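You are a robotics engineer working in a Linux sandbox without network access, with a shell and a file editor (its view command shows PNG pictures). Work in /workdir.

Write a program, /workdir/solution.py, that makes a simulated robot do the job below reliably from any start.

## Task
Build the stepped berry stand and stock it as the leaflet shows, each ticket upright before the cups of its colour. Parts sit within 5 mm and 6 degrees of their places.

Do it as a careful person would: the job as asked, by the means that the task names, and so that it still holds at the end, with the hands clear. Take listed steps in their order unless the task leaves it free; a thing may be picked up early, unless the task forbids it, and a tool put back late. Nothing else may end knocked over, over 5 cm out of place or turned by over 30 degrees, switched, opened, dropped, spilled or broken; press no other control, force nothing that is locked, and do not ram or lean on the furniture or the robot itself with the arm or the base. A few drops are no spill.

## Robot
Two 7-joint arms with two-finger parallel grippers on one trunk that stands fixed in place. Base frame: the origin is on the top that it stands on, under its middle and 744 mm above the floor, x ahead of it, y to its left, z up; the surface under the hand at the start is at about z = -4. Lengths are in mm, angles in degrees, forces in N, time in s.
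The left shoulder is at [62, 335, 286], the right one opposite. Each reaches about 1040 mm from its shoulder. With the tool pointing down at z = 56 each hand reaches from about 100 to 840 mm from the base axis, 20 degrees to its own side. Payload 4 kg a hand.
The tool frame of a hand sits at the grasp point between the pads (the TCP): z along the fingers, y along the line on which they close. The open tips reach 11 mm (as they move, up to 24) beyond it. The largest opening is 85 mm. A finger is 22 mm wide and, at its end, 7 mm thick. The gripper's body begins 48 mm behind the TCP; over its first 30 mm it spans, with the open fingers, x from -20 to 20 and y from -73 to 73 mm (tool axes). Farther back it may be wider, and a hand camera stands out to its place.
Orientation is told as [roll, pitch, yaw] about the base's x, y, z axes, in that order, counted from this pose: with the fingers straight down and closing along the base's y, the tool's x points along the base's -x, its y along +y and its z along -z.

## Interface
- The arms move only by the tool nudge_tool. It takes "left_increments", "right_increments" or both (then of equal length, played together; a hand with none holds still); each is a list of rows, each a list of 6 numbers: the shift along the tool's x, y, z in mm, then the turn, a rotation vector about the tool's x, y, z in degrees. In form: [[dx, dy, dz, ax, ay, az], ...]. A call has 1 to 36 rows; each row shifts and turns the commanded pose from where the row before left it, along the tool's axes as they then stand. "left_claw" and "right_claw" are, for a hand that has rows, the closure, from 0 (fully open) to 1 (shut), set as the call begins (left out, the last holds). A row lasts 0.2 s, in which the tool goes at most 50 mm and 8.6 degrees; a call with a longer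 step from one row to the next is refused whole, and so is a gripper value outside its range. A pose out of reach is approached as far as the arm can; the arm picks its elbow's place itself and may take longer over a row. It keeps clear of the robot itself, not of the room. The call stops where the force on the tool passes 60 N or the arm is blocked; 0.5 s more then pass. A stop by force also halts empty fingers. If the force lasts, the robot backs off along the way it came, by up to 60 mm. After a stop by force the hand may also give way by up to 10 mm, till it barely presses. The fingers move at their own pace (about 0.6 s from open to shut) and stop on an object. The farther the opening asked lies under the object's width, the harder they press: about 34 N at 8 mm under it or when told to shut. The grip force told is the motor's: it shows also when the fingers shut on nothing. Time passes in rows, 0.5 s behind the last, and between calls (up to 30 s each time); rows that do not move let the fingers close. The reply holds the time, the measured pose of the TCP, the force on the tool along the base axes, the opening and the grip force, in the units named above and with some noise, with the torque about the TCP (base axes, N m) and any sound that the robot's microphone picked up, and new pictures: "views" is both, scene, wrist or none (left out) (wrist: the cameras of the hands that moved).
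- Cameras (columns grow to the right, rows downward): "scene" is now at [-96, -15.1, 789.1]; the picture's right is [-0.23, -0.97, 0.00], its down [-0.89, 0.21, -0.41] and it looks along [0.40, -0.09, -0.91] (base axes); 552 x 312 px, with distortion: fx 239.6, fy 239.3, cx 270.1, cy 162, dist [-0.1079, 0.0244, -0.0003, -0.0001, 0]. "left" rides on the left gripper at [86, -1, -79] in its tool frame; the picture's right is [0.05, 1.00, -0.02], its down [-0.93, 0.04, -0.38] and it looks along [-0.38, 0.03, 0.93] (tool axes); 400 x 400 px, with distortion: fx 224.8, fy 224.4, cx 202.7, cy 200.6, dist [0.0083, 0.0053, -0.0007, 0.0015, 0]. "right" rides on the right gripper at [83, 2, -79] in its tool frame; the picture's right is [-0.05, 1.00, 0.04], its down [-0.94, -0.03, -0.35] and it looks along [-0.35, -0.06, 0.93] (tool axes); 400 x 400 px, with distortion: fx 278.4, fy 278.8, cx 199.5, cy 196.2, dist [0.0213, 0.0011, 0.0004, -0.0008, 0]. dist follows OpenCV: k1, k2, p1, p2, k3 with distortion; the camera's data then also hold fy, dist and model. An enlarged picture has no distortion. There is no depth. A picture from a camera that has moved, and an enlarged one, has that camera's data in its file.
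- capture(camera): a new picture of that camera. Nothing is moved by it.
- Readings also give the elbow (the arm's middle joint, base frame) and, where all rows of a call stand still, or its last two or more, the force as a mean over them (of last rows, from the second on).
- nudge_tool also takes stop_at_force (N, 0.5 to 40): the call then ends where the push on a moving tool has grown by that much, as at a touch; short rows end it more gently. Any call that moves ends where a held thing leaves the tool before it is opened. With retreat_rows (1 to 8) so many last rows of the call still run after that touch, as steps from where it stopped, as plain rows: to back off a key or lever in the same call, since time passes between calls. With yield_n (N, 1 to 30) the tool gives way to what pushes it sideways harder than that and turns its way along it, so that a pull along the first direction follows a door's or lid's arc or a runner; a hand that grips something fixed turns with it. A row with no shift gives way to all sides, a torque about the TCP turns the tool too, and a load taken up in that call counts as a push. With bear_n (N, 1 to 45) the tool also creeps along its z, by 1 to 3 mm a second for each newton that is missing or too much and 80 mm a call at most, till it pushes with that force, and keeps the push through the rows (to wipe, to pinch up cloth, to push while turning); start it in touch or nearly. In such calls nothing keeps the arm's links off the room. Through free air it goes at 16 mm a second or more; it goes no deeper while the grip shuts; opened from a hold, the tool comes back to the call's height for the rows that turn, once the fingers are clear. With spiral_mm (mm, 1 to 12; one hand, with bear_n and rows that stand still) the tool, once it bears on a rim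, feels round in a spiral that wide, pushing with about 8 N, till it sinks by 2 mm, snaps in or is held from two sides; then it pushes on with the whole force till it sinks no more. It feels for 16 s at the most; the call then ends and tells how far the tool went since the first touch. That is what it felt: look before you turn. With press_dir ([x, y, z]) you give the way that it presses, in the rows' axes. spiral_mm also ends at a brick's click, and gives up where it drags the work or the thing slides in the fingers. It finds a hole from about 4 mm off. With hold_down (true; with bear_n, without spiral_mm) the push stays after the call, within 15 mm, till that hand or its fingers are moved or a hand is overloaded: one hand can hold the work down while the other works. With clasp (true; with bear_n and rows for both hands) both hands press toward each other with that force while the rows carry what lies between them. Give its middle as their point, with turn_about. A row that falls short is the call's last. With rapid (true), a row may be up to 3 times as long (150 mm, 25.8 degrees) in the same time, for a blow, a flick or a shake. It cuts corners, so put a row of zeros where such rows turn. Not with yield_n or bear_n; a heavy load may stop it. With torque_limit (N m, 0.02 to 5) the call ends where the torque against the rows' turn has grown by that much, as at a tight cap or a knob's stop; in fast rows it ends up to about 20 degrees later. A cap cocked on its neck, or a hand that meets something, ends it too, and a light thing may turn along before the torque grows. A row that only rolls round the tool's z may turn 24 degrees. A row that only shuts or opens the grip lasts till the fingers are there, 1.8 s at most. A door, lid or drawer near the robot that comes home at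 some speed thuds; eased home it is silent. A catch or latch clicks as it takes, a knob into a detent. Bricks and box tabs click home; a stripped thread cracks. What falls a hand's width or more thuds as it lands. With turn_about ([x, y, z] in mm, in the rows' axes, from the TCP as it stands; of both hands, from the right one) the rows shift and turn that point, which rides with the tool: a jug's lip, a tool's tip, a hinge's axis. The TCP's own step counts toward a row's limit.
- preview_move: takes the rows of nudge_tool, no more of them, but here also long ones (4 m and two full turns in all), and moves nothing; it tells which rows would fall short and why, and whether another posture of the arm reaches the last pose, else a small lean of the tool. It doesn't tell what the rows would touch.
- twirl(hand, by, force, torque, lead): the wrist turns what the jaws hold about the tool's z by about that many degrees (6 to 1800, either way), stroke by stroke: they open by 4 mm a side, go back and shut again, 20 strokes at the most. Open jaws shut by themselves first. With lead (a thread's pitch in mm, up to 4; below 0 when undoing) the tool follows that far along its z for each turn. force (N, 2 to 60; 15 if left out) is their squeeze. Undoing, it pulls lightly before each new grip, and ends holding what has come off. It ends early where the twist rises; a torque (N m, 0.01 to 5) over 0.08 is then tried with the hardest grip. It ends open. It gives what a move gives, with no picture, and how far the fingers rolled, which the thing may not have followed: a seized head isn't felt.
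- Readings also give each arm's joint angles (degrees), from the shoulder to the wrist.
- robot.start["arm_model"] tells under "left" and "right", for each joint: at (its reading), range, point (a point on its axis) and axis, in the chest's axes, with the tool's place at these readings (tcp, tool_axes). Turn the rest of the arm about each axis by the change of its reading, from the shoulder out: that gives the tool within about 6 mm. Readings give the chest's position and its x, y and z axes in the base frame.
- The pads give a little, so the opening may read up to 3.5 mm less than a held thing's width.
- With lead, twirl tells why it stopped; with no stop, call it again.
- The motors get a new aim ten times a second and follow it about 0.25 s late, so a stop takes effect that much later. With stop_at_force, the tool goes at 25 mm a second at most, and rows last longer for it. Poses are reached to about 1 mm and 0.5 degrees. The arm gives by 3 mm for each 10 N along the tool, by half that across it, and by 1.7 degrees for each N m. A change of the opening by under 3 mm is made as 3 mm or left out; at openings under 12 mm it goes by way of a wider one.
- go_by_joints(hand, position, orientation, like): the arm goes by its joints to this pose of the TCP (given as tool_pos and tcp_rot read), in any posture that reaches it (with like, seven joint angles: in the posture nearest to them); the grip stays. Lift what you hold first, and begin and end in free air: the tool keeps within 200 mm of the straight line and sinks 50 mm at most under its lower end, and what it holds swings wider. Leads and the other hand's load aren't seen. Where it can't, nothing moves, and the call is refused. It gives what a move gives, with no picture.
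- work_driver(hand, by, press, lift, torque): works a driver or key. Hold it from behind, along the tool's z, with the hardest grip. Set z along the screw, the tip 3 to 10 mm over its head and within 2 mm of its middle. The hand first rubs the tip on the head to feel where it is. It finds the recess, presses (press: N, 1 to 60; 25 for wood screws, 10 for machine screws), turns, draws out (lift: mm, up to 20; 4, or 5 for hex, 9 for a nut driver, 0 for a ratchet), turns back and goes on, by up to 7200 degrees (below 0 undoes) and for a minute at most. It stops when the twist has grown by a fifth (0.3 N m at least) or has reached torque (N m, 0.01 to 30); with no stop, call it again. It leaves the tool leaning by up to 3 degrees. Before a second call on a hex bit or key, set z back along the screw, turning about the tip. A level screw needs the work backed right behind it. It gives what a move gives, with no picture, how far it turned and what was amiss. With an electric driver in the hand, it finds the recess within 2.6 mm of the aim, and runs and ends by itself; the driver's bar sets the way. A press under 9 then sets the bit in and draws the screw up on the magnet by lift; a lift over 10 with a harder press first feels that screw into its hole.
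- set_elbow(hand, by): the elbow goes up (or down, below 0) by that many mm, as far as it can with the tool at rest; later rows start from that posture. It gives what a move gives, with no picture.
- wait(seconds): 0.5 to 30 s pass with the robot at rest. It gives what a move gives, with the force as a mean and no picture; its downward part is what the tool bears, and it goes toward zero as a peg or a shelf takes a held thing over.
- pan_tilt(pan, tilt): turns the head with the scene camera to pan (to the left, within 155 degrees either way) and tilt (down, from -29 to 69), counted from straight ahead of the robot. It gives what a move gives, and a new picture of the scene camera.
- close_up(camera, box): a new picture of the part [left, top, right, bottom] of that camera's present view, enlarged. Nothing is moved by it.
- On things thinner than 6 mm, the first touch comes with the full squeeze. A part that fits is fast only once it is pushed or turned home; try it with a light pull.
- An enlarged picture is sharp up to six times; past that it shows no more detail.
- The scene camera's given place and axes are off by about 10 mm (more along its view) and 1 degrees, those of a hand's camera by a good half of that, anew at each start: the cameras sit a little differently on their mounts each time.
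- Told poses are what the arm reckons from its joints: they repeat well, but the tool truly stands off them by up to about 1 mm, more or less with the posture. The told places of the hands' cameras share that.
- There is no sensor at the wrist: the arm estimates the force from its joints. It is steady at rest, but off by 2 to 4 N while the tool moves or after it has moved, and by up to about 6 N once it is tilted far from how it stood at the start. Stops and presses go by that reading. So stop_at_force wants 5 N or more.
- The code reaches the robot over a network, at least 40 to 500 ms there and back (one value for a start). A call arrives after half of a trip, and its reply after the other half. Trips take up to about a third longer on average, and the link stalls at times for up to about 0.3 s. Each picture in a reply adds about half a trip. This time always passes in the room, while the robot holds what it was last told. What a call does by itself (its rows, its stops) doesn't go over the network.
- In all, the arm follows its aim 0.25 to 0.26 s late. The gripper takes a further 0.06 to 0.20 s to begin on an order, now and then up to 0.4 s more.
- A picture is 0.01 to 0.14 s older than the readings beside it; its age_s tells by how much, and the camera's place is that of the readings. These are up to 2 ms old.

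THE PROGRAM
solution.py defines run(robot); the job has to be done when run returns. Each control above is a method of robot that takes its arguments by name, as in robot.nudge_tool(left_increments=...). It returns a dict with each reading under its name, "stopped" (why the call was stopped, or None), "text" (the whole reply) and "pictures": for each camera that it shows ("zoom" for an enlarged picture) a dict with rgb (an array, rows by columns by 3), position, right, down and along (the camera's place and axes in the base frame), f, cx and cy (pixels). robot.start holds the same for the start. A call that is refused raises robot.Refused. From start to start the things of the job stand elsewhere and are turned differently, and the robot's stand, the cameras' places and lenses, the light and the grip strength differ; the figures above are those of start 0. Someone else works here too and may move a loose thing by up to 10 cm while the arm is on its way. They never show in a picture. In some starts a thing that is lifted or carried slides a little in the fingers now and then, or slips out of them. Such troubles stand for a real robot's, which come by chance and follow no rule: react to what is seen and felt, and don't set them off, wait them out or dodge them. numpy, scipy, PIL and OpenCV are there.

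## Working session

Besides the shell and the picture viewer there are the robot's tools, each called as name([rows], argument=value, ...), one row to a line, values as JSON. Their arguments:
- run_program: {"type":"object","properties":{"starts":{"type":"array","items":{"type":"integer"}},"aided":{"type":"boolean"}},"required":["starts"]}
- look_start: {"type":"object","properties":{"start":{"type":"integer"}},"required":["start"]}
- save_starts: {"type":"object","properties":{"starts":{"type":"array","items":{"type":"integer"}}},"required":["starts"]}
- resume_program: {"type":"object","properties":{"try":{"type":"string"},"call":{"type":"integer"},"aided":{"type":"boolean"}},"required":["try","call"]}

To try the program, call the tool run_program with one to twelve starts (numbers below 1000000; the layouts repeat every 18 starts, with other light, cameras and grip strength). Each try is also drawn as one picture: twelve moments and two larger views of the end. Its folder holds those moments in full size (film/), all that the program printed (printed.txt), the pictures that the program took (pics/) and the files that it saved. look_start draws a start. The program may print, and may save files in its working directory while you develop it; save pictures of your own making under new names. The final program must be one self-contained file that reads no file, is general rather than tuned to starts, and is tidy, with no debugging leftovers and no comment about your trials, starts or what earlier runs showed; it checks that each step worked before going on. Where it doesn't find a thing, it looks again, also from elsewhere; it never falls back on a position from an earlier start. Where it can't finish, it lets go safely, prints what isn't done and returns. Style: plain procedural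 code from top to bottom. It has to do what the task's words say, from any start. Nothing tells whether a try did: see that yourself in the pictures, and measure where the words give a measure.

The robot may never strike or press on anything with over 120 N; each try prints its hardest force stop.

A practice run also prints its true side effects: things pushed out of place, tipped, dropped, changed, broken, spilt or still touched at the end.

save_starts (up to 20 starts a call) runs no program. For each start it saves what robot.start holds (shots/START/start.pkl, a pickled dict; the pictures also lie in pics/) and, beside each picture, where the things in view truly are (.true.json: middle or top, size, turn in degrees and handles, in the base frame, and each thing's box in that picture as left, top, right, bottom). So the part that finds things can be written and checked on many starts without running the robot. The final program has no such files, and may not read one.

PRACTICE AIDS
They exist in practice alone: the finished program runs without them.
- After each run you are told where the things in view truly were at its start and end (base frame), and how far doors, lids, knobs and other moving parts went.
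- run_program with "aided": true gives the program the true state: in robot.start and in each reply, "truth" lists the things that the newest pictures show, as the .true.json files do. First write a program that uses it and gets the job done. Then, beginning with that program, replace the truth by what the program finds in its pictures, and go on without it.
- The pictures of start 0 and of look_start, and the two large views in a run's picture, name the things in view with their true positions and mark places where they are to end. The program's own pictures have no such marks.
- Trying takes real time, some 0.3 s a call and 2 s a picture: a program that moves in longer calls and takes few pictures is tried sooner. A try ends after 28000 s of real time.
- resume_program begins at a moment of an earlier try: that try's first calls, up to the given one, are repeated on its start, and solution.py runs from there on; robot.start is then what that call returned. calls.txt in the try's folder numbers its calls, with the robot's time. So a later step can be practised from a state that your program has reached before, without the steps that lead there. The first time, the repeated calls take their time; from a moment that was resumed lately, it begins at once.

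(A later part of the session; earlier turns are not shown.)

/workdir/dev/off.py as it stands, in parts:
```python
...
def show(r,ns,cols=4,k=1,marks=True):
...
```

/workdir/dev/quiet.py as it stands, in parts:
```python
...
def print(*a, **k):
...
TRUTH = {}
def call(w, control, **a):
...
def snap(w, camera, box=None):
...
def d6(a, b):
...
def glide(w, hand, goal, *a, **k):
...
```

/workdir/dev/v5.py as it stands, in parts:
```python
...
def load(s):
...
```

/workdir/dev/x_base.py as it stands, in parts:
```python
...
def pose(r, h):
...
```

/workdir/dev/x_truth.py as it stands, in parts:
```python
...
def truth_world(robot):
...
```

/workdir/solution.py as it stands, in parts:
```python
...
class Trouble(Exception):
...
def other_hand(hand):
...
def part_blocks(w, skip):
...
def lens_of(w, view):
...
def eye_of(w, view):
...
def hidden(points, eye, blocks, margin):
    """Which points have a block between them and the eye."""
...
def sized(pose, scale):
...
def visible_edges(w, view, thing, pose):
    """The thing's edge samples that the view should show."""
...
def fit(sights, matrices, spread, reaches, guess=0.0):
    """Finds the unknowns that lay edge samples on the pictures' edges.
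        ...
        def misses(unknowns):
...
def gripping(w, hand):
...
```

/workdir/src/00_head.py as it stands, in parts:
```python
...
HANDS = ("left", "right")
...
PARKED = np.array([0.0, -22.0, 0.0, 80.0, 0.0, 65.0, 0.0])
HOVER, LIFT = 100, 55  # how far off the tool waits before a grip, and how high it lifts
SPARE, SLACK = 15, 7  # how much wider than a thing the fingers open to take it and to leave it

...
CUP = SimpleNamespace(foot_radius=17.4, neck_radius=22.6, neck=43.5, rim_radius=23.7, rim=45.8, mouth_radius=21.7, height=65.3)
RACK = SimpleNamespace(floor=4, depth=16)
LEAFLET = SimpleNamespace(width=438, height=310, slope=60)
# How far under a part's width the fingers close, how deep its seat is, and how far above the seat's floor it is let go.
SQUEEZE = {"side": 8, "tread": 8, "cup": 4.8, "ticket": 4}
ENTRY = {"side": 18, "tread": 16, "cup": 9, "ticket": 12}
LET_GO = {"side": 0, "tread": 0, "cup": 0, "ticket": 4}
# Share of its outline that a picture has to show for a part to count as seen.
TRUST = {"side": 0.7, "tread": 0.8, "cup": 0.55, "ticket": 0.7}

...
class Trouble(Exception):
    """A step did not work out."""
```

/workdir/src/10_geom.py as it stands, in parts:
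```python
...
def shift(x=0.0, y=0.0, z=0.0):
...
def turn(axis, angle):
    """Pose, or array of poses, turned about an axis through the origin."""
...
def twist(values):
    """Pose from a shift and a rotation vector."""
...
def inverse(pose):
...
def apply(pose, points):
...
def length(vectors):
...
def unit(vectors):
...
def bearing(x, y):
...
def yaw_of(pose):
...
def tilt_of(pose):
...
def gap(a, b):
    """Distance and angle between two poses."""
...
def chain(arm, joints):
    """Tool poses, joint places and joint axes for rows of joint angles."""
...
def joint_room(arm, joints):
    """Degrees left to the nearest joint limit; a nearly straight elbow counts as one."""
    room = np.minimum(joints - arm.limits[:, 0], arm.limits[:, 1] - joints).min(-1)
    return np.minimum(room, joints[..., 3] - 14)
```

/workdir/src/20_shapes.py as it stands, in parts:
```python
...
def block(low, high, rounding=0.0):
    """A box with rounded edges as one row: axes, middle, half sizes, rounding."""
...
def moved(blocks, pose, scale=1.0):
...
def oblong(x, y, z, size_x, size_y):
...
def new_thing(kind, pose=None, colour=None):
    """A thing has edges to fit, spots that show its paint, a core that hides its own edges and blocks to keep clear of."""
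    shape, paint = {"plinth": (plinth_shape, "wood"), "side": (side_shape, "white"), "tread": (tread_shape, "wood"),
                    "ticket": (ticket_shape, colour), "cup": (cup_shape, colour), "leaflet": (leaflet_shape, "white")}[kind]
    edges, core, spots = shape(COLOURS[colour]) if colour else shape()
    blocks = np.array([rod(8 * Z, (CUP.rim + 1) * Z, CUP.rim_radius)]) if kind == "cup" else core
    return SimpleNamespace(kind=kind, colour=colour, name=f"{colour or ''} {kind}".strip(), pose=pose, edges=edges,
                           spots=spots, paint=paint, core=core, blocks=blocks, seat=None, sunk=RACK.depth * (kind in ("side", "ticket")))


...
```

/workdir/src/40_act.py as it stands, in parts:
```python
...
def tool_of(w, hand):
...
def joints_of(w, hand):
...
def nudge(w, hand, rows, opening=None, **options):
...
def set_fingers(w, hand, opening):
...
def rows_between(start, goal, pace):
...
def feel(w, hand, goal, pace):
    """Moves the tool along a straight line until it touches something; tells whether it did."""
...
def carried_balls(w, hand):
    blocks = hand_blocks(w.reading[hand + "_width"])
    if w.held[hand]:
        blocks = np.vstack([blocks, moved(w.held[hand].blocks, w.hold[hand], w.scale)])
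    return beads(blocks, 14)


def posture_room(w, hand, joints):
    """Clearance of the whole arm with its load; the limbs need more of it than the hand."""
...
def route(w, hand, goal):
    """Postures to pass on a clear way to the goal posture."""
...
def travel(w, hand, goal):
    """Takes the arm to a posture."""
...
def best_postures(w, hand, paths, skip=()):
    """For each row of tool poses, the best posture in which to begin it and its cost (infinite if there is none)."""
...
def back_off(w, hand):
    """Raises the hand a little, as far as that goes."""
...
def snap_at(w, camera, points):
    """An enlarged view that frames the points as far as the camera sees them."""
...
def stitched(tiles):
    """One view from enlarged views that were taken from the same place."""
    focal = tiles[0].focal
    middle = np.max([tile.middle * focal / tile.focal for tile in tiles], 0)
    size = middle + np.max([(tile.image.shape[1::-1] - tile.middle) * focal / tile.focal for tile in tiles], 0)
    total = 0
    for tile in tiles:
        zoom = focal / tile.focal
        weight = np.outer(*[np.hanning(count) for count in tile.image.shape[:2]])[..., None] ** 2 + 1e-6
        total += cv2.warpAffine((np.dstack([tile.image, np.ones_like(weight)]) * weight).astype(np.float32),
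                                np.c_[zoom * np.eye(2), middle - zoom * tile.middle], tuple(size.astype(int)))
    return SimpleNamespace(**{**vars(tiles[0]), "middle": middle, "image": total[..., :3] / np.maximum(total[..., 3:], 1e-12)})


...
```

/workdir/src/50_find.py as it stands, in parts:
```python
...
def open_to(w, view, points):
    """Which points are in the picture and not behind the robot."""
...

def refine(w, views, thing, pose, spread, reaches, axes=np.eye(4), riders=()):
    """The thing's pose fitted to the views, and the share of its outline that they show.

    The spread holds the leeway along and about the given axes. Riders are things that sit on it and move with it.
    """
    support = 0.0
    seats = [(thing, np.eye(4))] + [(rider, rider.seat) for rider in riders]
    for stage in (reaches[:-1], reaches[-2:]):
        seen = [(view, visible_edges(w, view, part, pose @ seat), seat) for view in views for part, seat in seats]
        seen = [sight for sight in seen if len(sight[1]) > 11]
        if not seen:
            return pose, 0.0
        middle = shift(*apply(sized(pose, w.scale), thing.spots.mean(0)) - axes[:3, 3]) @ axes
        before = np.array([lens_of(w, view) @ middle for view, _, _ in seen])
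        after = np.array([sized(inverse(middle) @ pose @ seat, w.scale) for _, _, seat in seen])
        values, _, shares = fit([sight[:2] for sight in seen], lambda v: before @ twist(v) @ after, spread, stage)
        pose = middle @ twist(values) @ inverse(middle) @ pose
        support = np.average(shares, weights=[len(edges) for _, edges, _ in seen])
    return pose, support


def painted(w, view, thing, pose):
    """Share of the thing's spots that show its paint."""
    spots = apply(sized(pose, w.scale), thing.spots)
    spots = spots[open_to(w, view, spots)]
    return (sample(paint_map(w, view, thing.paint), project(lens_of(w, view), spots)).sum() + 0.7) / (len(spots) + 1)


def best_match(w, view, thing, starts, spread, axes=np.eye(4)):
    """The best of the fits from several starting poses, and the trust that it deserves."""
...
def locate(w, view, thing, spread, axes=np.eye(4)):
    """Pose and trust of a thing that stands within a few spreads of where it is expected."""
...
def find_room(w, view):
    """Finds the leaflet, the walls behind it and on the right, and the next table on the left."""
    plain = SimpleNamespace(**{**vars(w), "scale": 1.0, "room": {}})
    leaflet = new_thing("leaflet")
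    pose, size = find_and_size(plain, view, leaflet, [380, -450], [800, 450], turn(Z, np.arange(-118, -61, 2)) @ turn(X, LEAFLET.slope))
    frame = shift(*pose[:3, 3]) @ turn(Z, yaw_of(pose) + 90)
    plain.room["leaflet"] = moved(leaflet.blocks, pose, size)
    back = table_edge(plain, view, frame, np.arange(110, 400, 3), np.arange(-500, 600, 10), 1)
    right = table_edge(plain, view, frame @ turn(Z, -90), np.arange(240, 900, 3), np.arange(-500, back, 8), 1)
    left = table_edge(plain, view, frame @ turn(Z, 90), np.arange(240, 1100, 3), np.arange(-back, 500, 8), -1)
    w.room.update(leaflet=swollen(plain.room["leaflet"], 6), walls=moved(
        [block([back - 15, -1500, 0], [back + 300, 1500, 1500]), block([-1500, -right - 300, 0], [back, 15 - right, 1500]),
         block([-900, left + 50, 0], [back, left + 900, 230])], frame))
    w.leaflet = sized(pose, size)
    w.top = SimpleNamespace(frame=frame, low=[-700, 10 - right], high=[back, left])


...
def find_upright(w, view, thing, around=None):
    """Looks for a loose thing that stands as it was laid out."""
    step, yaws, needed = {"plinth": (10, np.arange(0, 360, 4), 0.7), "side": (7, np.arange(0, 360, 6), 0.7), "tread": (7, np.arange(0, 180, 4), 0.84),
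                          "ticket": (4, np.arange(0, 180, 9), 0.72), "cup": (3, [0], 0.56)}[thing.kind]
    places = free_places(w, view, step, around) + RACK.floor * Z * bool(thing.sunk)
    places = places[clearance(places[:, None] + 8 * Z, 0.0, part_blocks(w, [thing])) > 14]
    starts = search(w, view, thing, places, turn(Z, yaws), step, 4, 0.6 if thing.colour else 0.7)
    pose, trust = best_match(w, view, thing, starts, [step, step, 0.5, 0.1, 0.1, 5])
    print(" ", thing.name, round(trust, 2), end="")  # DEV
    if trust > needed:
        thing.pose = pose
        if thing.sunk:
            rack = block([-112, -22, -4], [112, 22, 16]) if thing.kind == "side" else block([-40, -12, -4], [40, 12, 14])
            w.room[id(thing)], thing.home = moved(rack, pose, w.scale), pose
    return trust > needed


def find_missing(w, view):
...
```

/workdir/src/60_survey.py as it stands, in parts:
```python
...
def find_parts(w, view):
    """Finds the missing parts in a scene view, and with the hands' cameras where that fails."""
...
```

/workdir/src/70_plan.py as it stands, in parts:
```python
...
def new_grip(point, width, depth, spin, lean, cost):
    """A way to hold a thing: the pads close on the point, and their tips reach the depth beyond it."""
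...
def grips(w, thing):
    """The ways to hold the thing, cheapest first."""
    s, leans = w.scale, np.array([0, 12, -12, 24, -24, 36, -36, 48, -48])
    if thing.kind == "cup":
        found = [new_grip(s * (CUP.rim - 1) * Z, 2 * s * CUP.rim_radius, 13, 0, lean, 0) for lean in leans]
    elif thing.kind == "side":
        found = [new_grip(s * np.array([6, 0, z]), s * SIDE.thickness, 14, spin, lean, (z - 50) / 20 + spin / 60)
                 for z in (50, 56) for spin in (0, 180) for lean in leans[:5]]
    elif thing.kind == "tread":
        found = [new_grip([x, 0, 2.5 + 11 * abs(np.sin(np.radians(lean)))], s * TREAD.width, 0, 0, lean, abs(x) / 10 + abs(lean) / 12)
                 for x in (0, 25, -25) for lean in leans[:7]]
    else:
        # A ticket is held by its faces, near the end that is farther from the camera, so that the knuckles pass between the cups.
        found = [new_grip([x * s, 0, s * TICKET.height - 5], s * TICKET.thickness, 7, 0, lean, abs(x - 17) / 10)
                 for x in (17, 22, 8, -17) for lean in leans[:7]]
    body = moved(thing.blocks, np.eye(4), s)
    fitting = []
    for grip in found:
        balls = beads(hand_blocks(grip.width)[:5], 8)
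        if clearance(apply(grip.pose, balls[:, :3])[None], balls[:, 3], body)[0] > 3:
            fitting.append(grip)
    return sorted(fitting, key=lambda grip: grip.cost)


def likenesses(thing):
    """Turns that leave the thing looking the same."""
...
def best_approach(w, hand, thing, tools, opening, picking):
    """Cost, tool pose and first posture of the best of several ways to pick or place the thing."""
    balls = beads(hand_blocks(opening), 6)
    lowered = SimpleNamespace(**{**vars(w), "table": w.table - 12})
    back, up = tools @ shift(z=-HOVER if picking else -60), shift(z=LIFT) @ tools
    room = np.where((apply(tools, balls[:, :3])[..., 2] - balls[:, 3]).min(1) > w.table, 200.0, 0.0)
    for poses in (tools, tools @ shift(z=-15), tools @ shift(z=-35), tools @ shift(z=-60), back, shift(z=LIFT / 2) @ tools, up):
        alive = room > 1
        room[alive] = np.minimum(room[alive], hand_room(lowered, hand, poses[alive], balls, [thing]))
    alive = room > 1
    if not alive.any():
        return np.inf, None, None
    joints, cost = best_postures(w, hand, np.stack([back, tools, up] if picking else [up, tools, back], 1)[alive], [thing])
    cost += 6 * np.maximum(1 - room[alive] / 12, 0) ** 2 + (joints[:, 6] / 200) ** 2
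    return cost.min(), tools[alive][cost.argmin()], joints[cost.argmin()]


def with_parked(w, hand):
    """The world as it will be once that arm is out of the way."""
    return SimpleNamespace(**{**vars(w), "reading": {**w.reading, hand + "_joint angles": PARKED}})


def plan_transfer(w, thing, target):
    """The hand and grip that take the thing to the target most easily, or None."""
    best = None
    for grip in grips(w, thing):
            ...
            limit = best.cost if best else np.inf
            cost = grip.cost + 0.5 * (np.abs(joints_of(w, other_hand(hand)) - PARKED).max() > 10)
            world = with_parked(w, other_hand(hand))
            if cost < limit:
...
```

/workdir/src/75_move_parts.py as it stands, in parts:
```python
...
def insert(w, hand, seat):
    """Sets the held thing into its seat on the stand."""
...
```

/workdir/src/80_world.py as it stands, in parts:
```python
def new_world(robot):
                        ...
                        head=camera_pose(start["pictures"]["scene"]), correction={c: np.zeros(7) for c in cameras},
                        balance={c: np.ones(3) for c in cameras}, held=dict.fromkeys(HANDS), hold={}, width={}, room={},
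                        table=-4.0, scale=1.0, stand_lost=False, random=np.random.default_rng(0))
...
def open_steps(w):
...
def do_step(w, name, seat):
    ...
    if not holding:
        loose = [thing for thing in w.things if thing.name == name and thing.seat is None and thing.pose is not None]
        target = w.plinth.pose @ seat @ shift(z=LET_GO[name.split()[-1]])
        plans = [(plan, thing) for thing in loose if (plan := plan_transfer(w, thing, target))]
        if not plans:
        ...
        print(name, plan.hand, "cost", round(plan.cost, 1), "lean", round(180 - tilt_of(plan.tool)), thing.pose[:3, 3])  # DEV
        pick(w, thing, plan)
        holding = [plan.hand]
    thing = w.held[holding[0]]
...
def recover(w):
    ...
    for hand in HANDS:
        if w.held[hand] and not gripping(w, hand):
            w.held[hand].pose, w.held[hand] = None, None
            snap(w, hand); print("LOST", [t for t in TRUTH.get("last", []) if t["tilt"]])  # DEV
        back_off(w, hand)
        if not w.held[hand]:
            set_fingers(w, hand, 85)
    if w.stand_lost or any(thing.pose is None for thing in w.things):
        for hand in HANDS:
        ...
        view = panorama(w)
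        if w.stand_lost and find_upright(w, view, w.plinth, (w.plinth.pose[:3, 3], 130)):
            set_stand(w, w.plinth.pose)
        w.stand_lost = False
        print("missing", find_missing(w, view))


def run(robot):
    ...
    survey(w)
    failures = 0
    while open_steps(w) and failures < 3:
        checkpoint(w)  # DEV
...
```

```bash
cd /workdir && grep -h "CUP\|^T " runs/018_start6/log.txt runs/013_start6/log.txt runs/018_start3/log.txt runs/016_start3/log.txt runs/017_start3/log.txt| cut -c1-100; cat > /tmp/a.py <<'E'
import sys,json;sys.path.insert(0,'dev')
from off import *
exec(open('dev/x_truth.py').read())
for s in (6,3):
    st=pickle.load(open(f'shots/{s}/start.pkl','rb'));st['truth']=json.load(open(f'shots/{s}/pics/000_scene.true.json'))['things']
    w=truth_world(SimpleNamespace(start=st))
    w.room['y'] = block([-500, min(t.pose[1, 3] for t in w.things) - 110, 0], [900, -1500, 1280])
    for a in w.arms.values(): a.limits[3, 1] = 134
    w=with_parked(w,'left');hand='right'
    print(s,joints_of(w,hand), w.arms[hand].limits.T, w.arms[hand].links)
    for thing in [t for t in w.things if t.kind == 'cup' and t.pose[0, 3] < 470]:
        g = new_grip(w.scale * (CUP.rim - 1) * Z, 47, 20, 0, 0, 0)
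        c, tool, joints = best_approach(w, hand, thing, thing.pose @ likenesses(thing) @ g.pose, g.width + SPARE, True)
        print(' ',thing.pose[:3,3],c,joints)
        if tool is None: continue
        try: r=route(w,hand,joints)
        except Trouble: print('none');continue
        a=joints_of(w,hand)
        for b in r:
            P=chain(w.arms[hand],np.linspace(a,b,30))[0][:,:3,3];u=unit(P[-1]-P[0]);d=P-P[0]
            print('      dev',length(d-np.outer(d@u,u)).max().round(),'sink',(min(P[0,2],P[-1,2])-P[:,2].min()).round(),np.abs(b-a).max().round(), posture_room(w,hand,np.linspace(a,b,30)).min().round());a=b
E
python3 /tmp/a.py
```

```text
T go_by_joints was refused: it found no way there; nothing moved
CUP right 46.6 cranberry cup [338.0, -446.0, 29.0]
T stopped in row 3 (right hand): the arm was blocked (upper arm on something outside); the commanded
CUP right 46.6 blueberry cup [226.0, -165.0, 29.0]
T the right hand fell short
T no clear way for the right arm
CUP right 46.6 blueberry cup [430.0, -64.0, 29.0]
T the right hand fell short
CUP right 46.6 gooseberry cup [342.0, -383.0, 29.0]
T go_by_joints was refused: it found no way there; nothing moved
CUP 2.4 46.6 cranberry cup [338.0, -446.0, 29.0] [46.0, 46.0, 64.0]
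CUP 3.0 46.6 blueberry cup [226.0, -165.0, 29.0] [46.0, 46.0, 64.0]
CUP 3.6 46.6 blueberry cup [430.0, -64.0, 29.0] [46.0, 46.0, 64.0]
CUP 4.2 46.6 gooseberry cup [342.0, -383.0, 29.0] [46.0, 46.0, 64.0]
T go_by_joints was refused: it found no way there; nothing moved
T go_by_joints was refused: it found no way there; nothing moved
CUP right 51.0 cranberry cup [312.0, -590.0, 31.0]
T stopped in row 4 (right hand): the arm was blocked (upper arm on something outside); the commanded
T stopped (right hand): the arm was blocked (upper arm on something outside); the commanded pose is 
T stopped (right hand): the arm was blocked (upper arm on something outside); the commanded pose is 
T stopped (right hand): the arm was blocked (upper arm on something outside); the commanded pose is 
T stopped (right hand): the arm was blocked (upper arm on something outside); the commanded pose is 
T go_by_joints was refused: it found no way there; nothing moved
CUP (2.4,) right 51.0 cranberry cup [312.0, -590.0, 31.0]
CUP (2.0,) right 51.0 blueberry cup [372.0, -736.0, 31.0]
T go_by_joints was refused: it found no way there; nothing moved
T the left arm fell short
CUP (1.2, 4.3) right 51.0 gooseberry cup [341.0, -461.0, 31.0]
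T go_by_joints was refused: it found no way there; nothing moved
T go_by_joints was refused: it found no way there; nothing moved
CUP 3.0 right 51.0 cranberry cup [312.0, -590.0, 31.0]
CUP 4.0 right 51.0 blueberry cup [372.0, -736.0, 31.0]
T the right hand fell short
CUP 4.0 right 51.0 blueberry cup [84.0, -595.0, 31.0]
CUP 2.4 right 51.0 gooseberry cup [219.0, -526.0, 31.0]
6 [-38.1  24.8 -65.   88.8  22.7  80.9 151.6] [[-175. -126. -175.    2. -175. -117. -175.]
 [ 175.  126.  175.  134.  175.  117.  175.]] [420.79 314.45 309.5 ]
  [ 194. -277.   -3.] inf [ 21.38  -5.84   0.31 149.33   0.07  36.51  78.89]
      dev 35.0 sink 0.0 73.0 1.0
  [ 338. -446.   -3.] inf [ -22.85   13.95    0.05  126.52   -0.01   39.52 -124.09]
      dev 29.0 sink 0.0 276.0 28.0
  [ 226. -165.   -3.] inf [ 44.59   6.36   0.11 137.    -0.01  36.63  29.53]
      dev 47.0 sink 0.0 122.0 50.0
  [ -10. -194.   -3.] inf [116.99  -4.5    0.29 148.26   0.05  36.23  95.27]
      dev 158.0 sink 0.0 155.0 9.0
  [430. -64.  -3.] 0.0004958031968218366 [35.55 30.19 -0.   98.81  0.   50.99  4.45]
      dev 11.0 sink 0.0 147.0 31.0
  [ 342. -383.   -3.] inf [-10.84  12.38   0.05 128.84  -0.01  38.77  52.91]
      dev 27.0 sink 0.0 99.0 50.0
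  [ 101. -166.   -3.] inf [  75.7    -2.08    0.26  146.16    0.03   35.92 -155.46]
      dev 91.0 sink 0.0 307.0 7.0
3 [ -59.9    7.5   13.5  103.6   -1.9   69.1 -106. ] [[-175. -126. -175.    2. -175. -117. -175.]
 [ 175.  126.  175.  134.  175.  117.  175.]] [420.85 314.33 309.5 ]
  [ -36. -458.   -5.] inf [-127.04   -3.88    0.27  147.06    0.03   36.83   39.27]
      dev 58.0 sink 0.0 145.0 39.0
  [  88. -450.   -5.] inf [-76.99  -9.85   0.38 151.47   0.1   38.39 -40.72]
      dev 9.0 sink 0.0 65.0 2.0
  [ 312. -590.   -5.] 0.2651815225049165 [-71.51  24.08 -33.63 115.21  18.34  45.88  -1.76]
      dev 21.0 sink 0.0 104.0 73.0
  [ 372. -736.   -5.] 8.96356929027861e-06 [-52.6   36.2    0.01  86.82  -0.    56.98   0.6 ]
      dev 3.0 sink 0.0 35.0 109.0
      dev 13.0 sink 0.0 71.0 22.0
  [  84. -595.   -5.] inf [-85.02   9.72   0.09 131.93  -0.02  38.35 159.11]
      dev 14.0 sink 0.0 265.0 74.0
  [ 219. -526.   -5.] inf [ -51.16    8.16    0.1   134.03   -0.02   37.82 -114.74]
      dev 17.0 sink 0.0 31.0 74.0
  [ 341. -461.   -5.] 3.1614826094594233 [-72.87  28.62 -64.27 123.46  34.93  48.9   -4.04]
      dev 38.0 sink 0.0 102.0 63.0
```

```bash
cd /workdir && grep -h "GLIDE" runs/01[1-8]*/log.txt | cut -c1-420; cat dev/v5.py | head -50
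```

```text
   GLIDE 37 wanted [ -0.81  -1.92 -90.94  -1.3    0.4   -0.4 ] miss [-1.51 -1.77  9.06 -1.1   0.3  -0.3 ] [ 18.3  39.5 -37.3 134.2  63.9  27.  -43.6] [ -0.5  30.9 -58.  129.5  40.2  40.2 -20.6] clock: 70.6
   GLIDE 161 wanted [ 0.65 -0.25 99.52 -0.    0.1  -0.  ] miss [  2.43  -2.67 -12.32   0.     0.2   -0.2 ] [-106.2   24.6  -70.3  133.4   34.8   43.4    4.8] [-82.7  34.  -43.2 140.5  60.8  25.8 -19.2] clock: 288.2
   GLIDE 3 wanted [ -0.1   -0.22 100.04  -0.1   -0.1   -0.2 ] miss [ -0.37   1.36 -43.54   0.1    0.3   -0.2 ] [  13.6    7.7    0.8  141.4    0.    31.  -113.5] [ -24.3   29.1  -49.3  144.9   56.2   26.5 -175.8] clock: 18.2
   GLIDE 99 wanted [-4.18 -3.75  8.56 -0.8   1.   -0.21] miss [ 4.32  3.88 -8.53  0.8  -1.    0.21] [-49.5  65.3 -85.7 145.   77.2  67.6 -53. ] [-49.5  65.3 -85.7 145.   77.2  67.6 -53. ] clock: 134.7
   GLIDE 61 wanted [-0.45 -0.29 25.02  0.1  -0.3   0.1 ] miss [-0.3  -0.11 13.58  0.1  -0.2  -0.1 ] [-52.2  42.4   0.6  91.5  -0.5  45.7   1.1] [-52.3  46.4   0.6  92.2  -0.8  41.6   1.4] clock: 103.1
   GLIDE 39 wanted [  -1.25    2.58   -0.47    0.04    0.13 -149.8 ] miss [  0.97   5.87  -6.02  -0.06   1.   127.3 ] [-87.   53.7 -63.5 120.2  65.2  52.5 165.3] [-91.7  80.7 -93.7 120.2  80.7  89.  175.1] clock: 86.5
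   GLIDE 38 wanted [  -2.34    1.61    0.47    0.06    0.59 -167.7 ] miss [ -6.21   2.4   -3.56  -0.1   -1.42 160.49] [-45.6  33.8 -31.4 132.7  45.9  24.1  20.7] [-45.8  33.7 -33.1 132.7  47.7  24.8  25.2] clock: 84.2
   GLIDE 74 wanted [  -0.99    0.68    1.27   -0.39    0.11 -149.8 ] miss [ -1.21   0.14   0.54  -0.09   0.07 106.4 ] [  4.1  40.5 -56.3 143.7  73.6  34.  160.9] [   7.2  102.3 -119.8  143.9   72.5  117.4  175.5] clock: 170.1
   GLIDE 110 wanted [  -0.81    0.4    -0.54   -0.17   -0.1  -149.9 ] miss [ -0.59   0.55   0.64   0.17   0.05 125.1 ] [  2.8  55.  -55.  102.8  56.   54.1 167. ] [  -1.9   96.5 -107.8  102.8   92.8  108.6  175.4] clock: 244.6
import sys,time;sys.path.insert(0,'/workdir/dev')
from off import *
from v2 import alltruth
def load(s):
    st,D,rd=pickle.load(open(f'/workdir/runs/008_start{s}/data.pkl','rb'))
    w=new_world(SimpleNamespace(start=st));v=stitched(D['tiles']);v.robot=v.robot[:-1];v.maps={};v=balanced(w,v)
    T=alltruth(s);tp=[t for t in T if 'plinth' in t['name']][0]
    P=from_truth(tp);w.scale=tp['size'][0]/288;w.table=P.pose[2,3];w.things.append(P)
    for r in ([30,30,20,14,8,4],[3,2,2]):
        c=w.correction['scene'];e=visible_edges(w,v,P,P.pose)
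        w.correction['scene']=c+fit([(v,e)],lambda x:[lens(v,c+x)@sized(P.pose,w.scale)],[12,12,18,1.2,1.2,1.2,.3],r)[0]
    return w,v,T,D
if __name__=='__main__':
  ims=[]
  for s in (18,19,23,24):
    w,v,T,D=load(s)
    for t in T:
        th=from_truth(t)
        if th.kind not in('cup','ticket') or not open_to(w,v,th.pose[None,:3,3])[0]: continue
        th.pose,sup=refine(w,[v],th,th.pose,[3,3,1,.1,.1,2],[4,3,2,2])
        u=project(lens_of(w,v),th.pose[:3,3]+30*Z).astype(int)*3
        im=draw(w,v,[th],3)[u[1]-100:u[1]+100,u[0]-100:u[0]+100].copy()
        cv2.putText(im,f'{s} {sup:.2f} {painted(w,v,th,th.pose):.1f}',(2,14),0,.5,(255,255,0));ims.append(im)
  sheet(ims,8)
```

```bash
cd /workdir && python3 - <<'E'
import re
def sub(f,a,b,n=1):
    s=open(f).read();assert s.count(a)>=1,(f,a);open(f,'w').write(s.replace(a,b) if n==0 else s.replace(a,b,n))
h='src/00_head.py'
sub(h,'HOVER, LIFT = 100, 55','HOVER, LIFT = 100, 75')
sub(h,'SPARE, SLACK = 15, 7 ','SPARE, SLACK = 15, 8.5 ')
sub(h,'''# How far under a part's width the fingers close, how deep its seat is, and how far above the seat's floor it is let go.
SQUEEZE = {"side": 8, "tread": 8, "cup": 4.8, "ticket": 4}
''','''# How far under a part's width the fingers close, for a weak and for a strong gripper (its force in N when shut).
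STRENGTHS = (30, 45)
SQUEEZE = {"side": (8, 6), "tread": (8, 6), "cup": (3.2, 2.2), "ticket": (4, 4)}
# How deep a part's seat is, and how far above the seat's floor it is let go.
''')
sub(h,'TRUST = {"side": 0.7, "tread": 0.8, "cup": 0.55, "ticket": 0.7}','TRUST = {"side": 0.45, "tread": 0.8, "cup": 0.4, "ticket": 0.5}')
sub(h,'''    """A step did not work out."""

''','''    """A step did not work out."""


def varied(record, **changes):
    return SimpleNamespace(**{**vars(record), **changes})

''')
sub('src/10_geom.py','''a nearly straight elbow counts as one."""''','''a nearly straight or sharply bent elbow counts as one."""''')
sub('src/10_geom.py','np.minimum(room, joints[..., 3] - 14)','np.minimum(room, 61 - np.abs(joints[..., 3] - 75))')
sub('src/40_act.py','SimpleNamespace(**{**vars(tiles[0]), "middle": middle, "image": total[..., :3] / np.maximum(total[..., 3:], 1e-12)})','varied(tiles[0], middle=middle, image=total[..., :3] / np.maximum(total[..., 3:], 1e-12))')
f='src/50_find.py'
sub(f,'SimpleNamespace(**{**vars(w), "scale": 1.0, "room": {}})','varied(w, scale=1.0, room={})')
s=open(f).read();a=s.index('def refine');b=s.index('def painted')
s=s[:a]+'''def refine(w, views, thing, pose, spread, reaches, axes=np.eye(4)):
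    """The thing's pose fitted to the views, and the share of its outline that they show.

    The spread holds the leeway along and about the given axes.
    """
    support = 0.0
    for stage in (reaches[:-1], reaches[-2:]):
        sights = [(view, edges) for view in views if len(edges := visible_edges(w, view, thing, pose)) > 11]
        if not sights:
            return pose, 0.0
        middle = shift(*apply(sized(pose, w.scale), thing.spots.mean(0))) @ axes
        before = np.array([lens_of(w, view) @ middle for view, _ in sights])
        after = sized(inverse(middle) @ pose, w.scale)
        values, _, shares = fit(sights, lambda v: before @ twist(v) @ after, spread, stage)
        pose = middle @ twist(values) @ inverse(middle) @ pose
        support = np.average(shares, weights=[len(edges) for _, edges in sights])
    return pose, support


'''+s[b:]
s=s.replace('thing.spots.mean(0)) - axes[:3, 3]) @ axes','thing.spots.mean(0))) @ axes')
s=s.replace('w.room[id(thing)], thing.home = moved(rack, pose, w.scale), pose','w.room[id(thing)] = moved(rack, pose, w.scale)')
open(f,'w').write(s)
sub('src/20_shapes.py','seat=None, sunk=RACK.depth * (kind in ("side", "ticket")))','seat=None, home=None, misses=dict.fromkeys(HANDS, 0),\n                           firmer=0.0, sunk=RACK.depth * (kind in ("side", "ticket")))')
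sub('src/60_survey.py','''        set_fingers(w, hand, 85)
''','''        w.strength[hand] = nudge(w, hand, np.zeros((6, 6)), 0)[hand + "_grip_force"]
        set_fingers(w, hand, 85)
''')
p='src/70_plan.py'
sub(p,'CUP.rim_radius, 13, 0, lean, 0) for lean in leans]','CUP.rim_radius, depth, 0, lean, (20 - depth) / 3)\n                 for depth in (20, 13) for lean in leans]')
sub(p,'SimpleNamespace(**{**vars(w), "table": w.table - 12})','varied(w, table=w.table - 12)')
sub(p,'SimpleNamespace(**{**vars(w), "reading": {**w.reading, hand + "_joint angles": PARKED}})','varied(w, reading={**w.reading, hand + "_joint angles": PARKED})')
sub(p,'''    joints, cost = best_postures(w, hand, np.stack([back, tools, up] if picking else [up, tools, back], 1)[alive], [thing])
''','''    paths = np.stack([back, (back + tools) / 2, tools, (tools + up) / 2, up], 1)[alive]
    joints, cost = best_postures(w, hand, paths if picking else paths[:, ::-1], [thing])
''')
sub(p,'cost = grip.cost + 0.5 *','cost = grip.cost + 2 * thing.misses[hand] + 0.5 *')
E
cat > src/75_move_parts.py <<'E'
# ---------------------------------------------------------------- checking by sight

def seated(w):
    return [thing for thing in w.things if thing.seat is not None]


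def loose(w):
    return [thing for thing in w.things[1:] if thing.seat is None]


def whole_stand(w):
    """The plinth and all that sits on it as one thing."""
    edges, core = [w.plinth.edges], [w.plinth.core]
    for part in seated(w):
        seat = sized(np.eye(4), 1 / w.scale) @ sized(part.seat, w.scale)
        directions = (part.edges[:, 3:12].reshape(-1, 3) @ seat[:3, :3].T).reshape(-1, 9)
        edges.append(np.c_[apply(seat, part.edges[:, :3]), directions, part.edges[:, 12:]])
        core.append(moved(part.blocks, seat))
    return varied(w.plinth, edges=np.vstack(edges), core=np.vstack(core))


def set_stand(w, pose):
    w.plinth.pose = shift(*pose[:2, 3], w.table) @ turn(Z, yaw_of(pose))
    for thing in seated(w):
        thing.pose = w.plinth.pose @ thing.seat


def overview(w):
    return snap_at(w, "scene", apply(w.plinth.pose, np.vstack([oblong(0, 0, z, 340, 290) for z in (0, 130)])))


def watch_stand(w):
    """Makes sure with the scene camera that the stand has not been moved."""
    pose, support = refine(varied(w, things=loose(w)), [overview(w)], whole_stand(w), w.plinth.pose,
                           [8, 8, 0.1, 0.01, 0.01, 3], [14, 12, 8, 5, 3, 2, 2])
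    print("  watch", d6(w.plinth.pose, pose)[[0, 1, 5]], round(support, 2))  # DEV
    if support < 0.5:
        w.stand_lost = True
        raise Trouble("the stand is not where it was")
    if gap(pose, w.plinth.pose)[0] > 3:
        set_stand(w, pose)


def check_stand(w, view):
    """Updates the place of the stand from a close view."""
    pose, support = refine(varied(w, things=loose(w)), [view], whole_stand(w), w.plinth.pose,
                           [3, 3, 0.3, 0.01, 0.01, 1], [8, 5, 3, 2, 2])
    print("  stand", d6(w.plinth.pose, pose)[[0, 1, 2, 5]], round(support, 2))  # DEV
    if support > 0.25 and gap(pose, w.plinth.pose)[0] < 5:
        set_stand(w, pose)


def check_loose(w, view, thing):
    """Updates the place of a thing that is about to be taken."""
    before = thing.pose
    pose, trust = locate(w, view, thing, [3, 3, 0.3, 0.1, 0.1, 0.01 if thing.kind == "cup" and tilt_of(before) < 10 else 2])
    print("  loose", pose is not None and d6(before, pose)[[0, 1, 2, 5]], round(trust, 2))  # DEV
    if trust > TRUST[thing.kind]:
        thing.pose = pose
    elif not find_upright(w, view, thing, (before[:3, 3], 130)):
        thing.pose = None
    if thing.pose is None or gap(before, thing.pose)[0] > 7:
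        raise Trouble(f"the {thing.name} is not where it was")


def check_neighbours(w, view, thing):
    """Updates the places of the loose things round about, as far as the view shows them well."""
    for other in loose(w):
        if other is thing or other.pose is None:
            continue
        spots = apply(sized(other.pose, w.scale), other.spots)
        shown = open_to(w, view, spots) & ~hidden(spots, eye_of(w, view), part_blocks(w, [other]), 0)
        if shown.mean() > 0.8 and length(spots - thing.pose[:3, 3]).min() < 180:
            pose, trust = best_match(w, view, other, [other.pose], [4, 4, 0.1, 0.1, 0.1, 2])
            if trust > TRUST[other.kind]:
                other.pose = pose
            elif find_upright(w, view, other, (other.pose[:3, 3], 130)):
                raise Trouble(f"the {other.name} has been moved")


def check_hold(w, hand, view):
    """Updates how the thing sits in the fingers."""
    thing, tool = w.held[hand], tool_of(w, hand)
    # A squeezed cup looks farther away than it is, so only its slide down the pads is taken from the picture.
    spread = [0.05, 0.8, 5, 0.4, 3, 0.01] if thing.kind == "cup" else [3, 0.8, 3, 0.4, 4, 0.4]
    pose, trust = locate(w, view, thing, spread, turn(Z, bearing(*tool[:2, 1]) - 90))
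    print("  held", pose is not None and d6(tool, pose @ inverse(w.hold[hand])), round(trust, 2), w.reading[hand + "_width"], w.reading[hand + "_grip_force"])  # DEV
    if not (feels_load(w, hand) or thing.kind == "cup" and trust > 0.35):
        thing.pose = w.held[hand] = None
        lost(w, hand)  # DEV
        raise Trouble(f"the {thing.name} slipped out")
    if trust > 0.35:
        thing.pose, w.hold[hand] = pose, inverse(tool) @ pose


def feels_load(w, hand):
    force, opening = w.reading[hand + "_grip_force"], w.reading[hand + "_width"]
    return force > 0.7 if w.held[hand].kind == "cup" else force > 3 and opening > w.width[hand] - 3


def misfit(thing, pose, target):
    """Distance and angle from the target; a cup may be turned about its axis."""
    distance, angle = gap(pose, target)
    return distance, tilt_of(inverse(target) @ pose) if thing.kind == "cup" else angle


def check_seat(w, views, thing):
    """Makes sure that a part sits where it belongs."""
    pose, support = refine(w, views, thing, thing.pose, [2, 2, 2, 2, 2, 2], [8, 5, 3, 2, 2])
    distance, angle = misfit(thing, pose, thing.pose)
    print("  seat", thing.name, d6(thing.pose, pose), round(support, 2))  # DEV
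    if support < 0.35 or distance > 4.5 or angle > 5.5:
        thing.seat, thing.pose = None, pose if support > 0.6 else None
        raise Trouble(f"the {thing.name} is not in its seat")


# ---------------------------------------------------------------- picking and placing

def let_go(w, hand):
    """Opens the fingers a little, draws them back and opens them fully."""
    set_fingers(w, hand, w.width[hand] + SLACK)
    w.held[hand] = None
    glide(w, hand, tool_of(w, hand) @ shift(z=-60), 12)
    set_fingers(w, hand, 85)


def close_on(w, hand, thing, width):
    """Grips the thing; the last stretch is short, so that the fingers arrive slowly."""
    squeeze = np.interp(w.strength[hand], STRENGTHS, SQUEEZE[thing.kind]) + thing.firmer
    if thing.kind == "cup":
        set_fingers(w, hand, width - squeeze + 3.4)
    found = set_fingers(w, hand, width - squeeze)
    w.held[hand], w.hold[hand], w.width[hand] = thing, inverse(tool_of(w, hand)) @ thing.pose, width
    print("  grip", round(squeeze, 1), round(found - width, 1), w.reading[hand + "_grip_force"])  # DEV
    if found > width + 2.5 or not (thing.kind == "cup" or feels_load(w, hand)):
        let_go(w, hand)
        raise Trouble(f"the fingers did not get hold of the {thing.name}")


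def pick(w, thing, plan):
    hand, width = plan.hand, plan.grip.width
    grip = inverse(thing.pose) @ plan.tool
    travel(w, other_hand(hand), PARKED)
    travel(w, hand, plan.joints)
    view = snap(w, hand)
    check_loose(w, view, thing)
    check_neighbours(w, view, thing)
    try:
        glide(w, hand, thing.pose @ grip @ shift(z=-60), 10, width + SPARE)
        for short in (28, 0):
            check_loose(w, snap(w, hand), thing)
            if feel(w, hand, thing.pose @ grip @ shift(z=-short), 5):
                raise Trouble(f"the fingers met something beside the {thing.name}")
        check_loose(w, snap(w, hand), thing)
        close_on(w, hand, thing, width)
    except Trouble:
        glide(w, hand, plan.tool @ shift(z=-HOVER), 12)
        raise
    thing.home, thing.sunk, tool = thing.pose, 0, tool_of(w, hand)
    if thing.kind == "cup":
        raise_load(w, hand, shift(z=10) @ tool, 3)
        if thing.pose[2, 3] < thing.home[2, 3] + 6:
            thing.firmer += 0.2
            glide(w, hand, shift(z=thing.home[2, 3] - thing.pose[2, 3]) @ tool_of(w, hand), 3)
            let_go(w, hand)
            raise Trouble(f"the {thing.name} slides in the fingers")
    raise_load(w, hand, shift(z=LIFT) @ tool, 8)


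def raise_load(w, hand, goal, pace):
    nudge(w, hand, np.vstack([rows_between(tool_of(w, hand), goal, pace), np.zeros((1, 6))]))
    check_hold(w, hand, snap(w, hand))
    if gap(tool_of(w, hand), goal)[0] > 3:
        glide(w, hand, goal, pace)


def carry_over(w, hand, target):
    """Takes the held thing above the target; returns the target turned the way in which the thing arrives."""
    thing = w.held[hand]
    tools = shift(z=LET_GO[thing.kind]) @ target @ likenesses(thing) @ inverse(w.hold[hand])
    cost, tool, joints = best_approach(w, hand, thing, tools, w.width[hand] + SLACK, False)
    if not np.isfinite(cost):
        raise Trouble(f"the {thing.name} cannot be set down as it is held")
    travel(w, hand, joints)
    return shift(z=-LET_GO[thing.kind]) @ tool @ w.hold[hand]


def insert(w, hand, seat):
    """Sets the held thing into its seat on the stand."""
    thing = w.held[hand]
    seat = inverse(w.plinth.pose) @ carry_over(w, hand, w.plinth.pose @ seat)
    entry = ENTRY[thing.kind] * w.scale

    def tool_for(x, y, z):
        return w.plinth.pose @ seat @ shift(x, y, z) @ inverse(w.hold[hand])

    def look():
        view = snap(w, hand)
        check_hold(w, hand, view)
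        check_stand(w, view)

    watch_stand(w)
    look()
    for x, y in ((0, 0), (0, 0), (0, 0.8), (0, -0.8), (1.3, 0), (-1.3, 0), (1.1, 1.1), (-1.1, -1.1), (1.1, -1.1), (-1.1, 1.1)):
        glide(w, hand, tool_for(x, y, entry + 10), 8)
        look()
        for height in (6, 3):
            glide(w, hand, tool_for(x, y, entry + height), 4)
        feel(w, hand, tool_for(x, y, LET_GO[thing.kind] - 1), 2.5)
        check_hold(w, hand, snap(w, hand))
        distance, angle = misfit(thing, thing.pose, w.plinth.pose @ seat @ shift(z=LET_GO[thing.kind]))
        print("  in", d6(w.plinth.pose @ seat, thing.pose))  # DEV
        if distance < 3.5 and angle < (4 if thing.colour else 2):
            let_go(w, hand)
            thing.seat, thing.pose = seat, w.plinth.pose @ seat
            return
        glide(w, hand, shift(z=8) @ tool_of(w, hand), 4)
    raise Trouble(f"the {thing.name} did not go into its seat")


E
python3 - <<'E'
def sub(f,a,b,n=1):
    s=open(f).read();assert s.count(a)>=1,(f,a);open(f,'w').write(s.replace(a,b,n))
f='/workdir/src/80_world.py'
sub(f,'width={}, room={},','width={}, strength={}, room={},')
sub(f,'''        loose = [thing for thing in w.things if thing.name == name and thing.seat is None and thing.pose is not None]
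''','''        choice = [thing for thing in loose(w) if thing.name == name and thing.pose is not None]
''')
sub(f,'for thing in loose if (plan','for thing in choice if (plan')
sub(f,'''        pick(w, thing, plan)
''','''        thing.misses[plan.hand] += 1
        pick(w, thing, plan)
''')
sub(f,'''        if w.held[hand] and not gripping(w, hand):
            w.held[hand].pose, w.held[hand] = None, None
            snap(w, hand); print("LOST", [t for t in TRUTH.get("last", []) if t["tilt"]])  # DEV
        back_off(w, hand)
''','''        if w.held[hand]:
            check_hold(w, hand, snap(w, hand))
        back_off(w, hand)
''')
sub(f,'''        if w.stand_lost and find_upright(w, view, w.plinth, (w.plinth.pose[:3, 3], 130)):
            set_stand(w, w.plinth.pose)
''','''        stand = whole_stand(w)
        if w.stand_lost and find_upright(varied(w, things=loose(w)), view, stand, (stand.pose[:3, 3], 130)):
            set_stand(w, stand.pose)
''')
sub(f,'''        print("missing", find_missing(w, view))
''','''        if not any(w.held.values()):
            find_parts(w, view)
''')
sub(f,'''    failures = 0
    while open_steps(w) and failures < 3:''','''    print("strength", w.strength)  # DEV
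    failures = 0
    while open_steps(w) and failures < 4:''')
open('/workdir/dev/quiet.py','a').write('''
def lost(w, hand):
    snap(w, 'scene')
    print('LOST', [(t['name'], t['centre'], t['tilt']) for t in call(w, 'capture', camera='scene').get('truth', []) if t['tilt']])
''')
E
dev/build.sh dev/quiet.py && python3 -m pyflakes solution.py 2>&1 | head
```

```text
python3.13: No module named pyflakes
```

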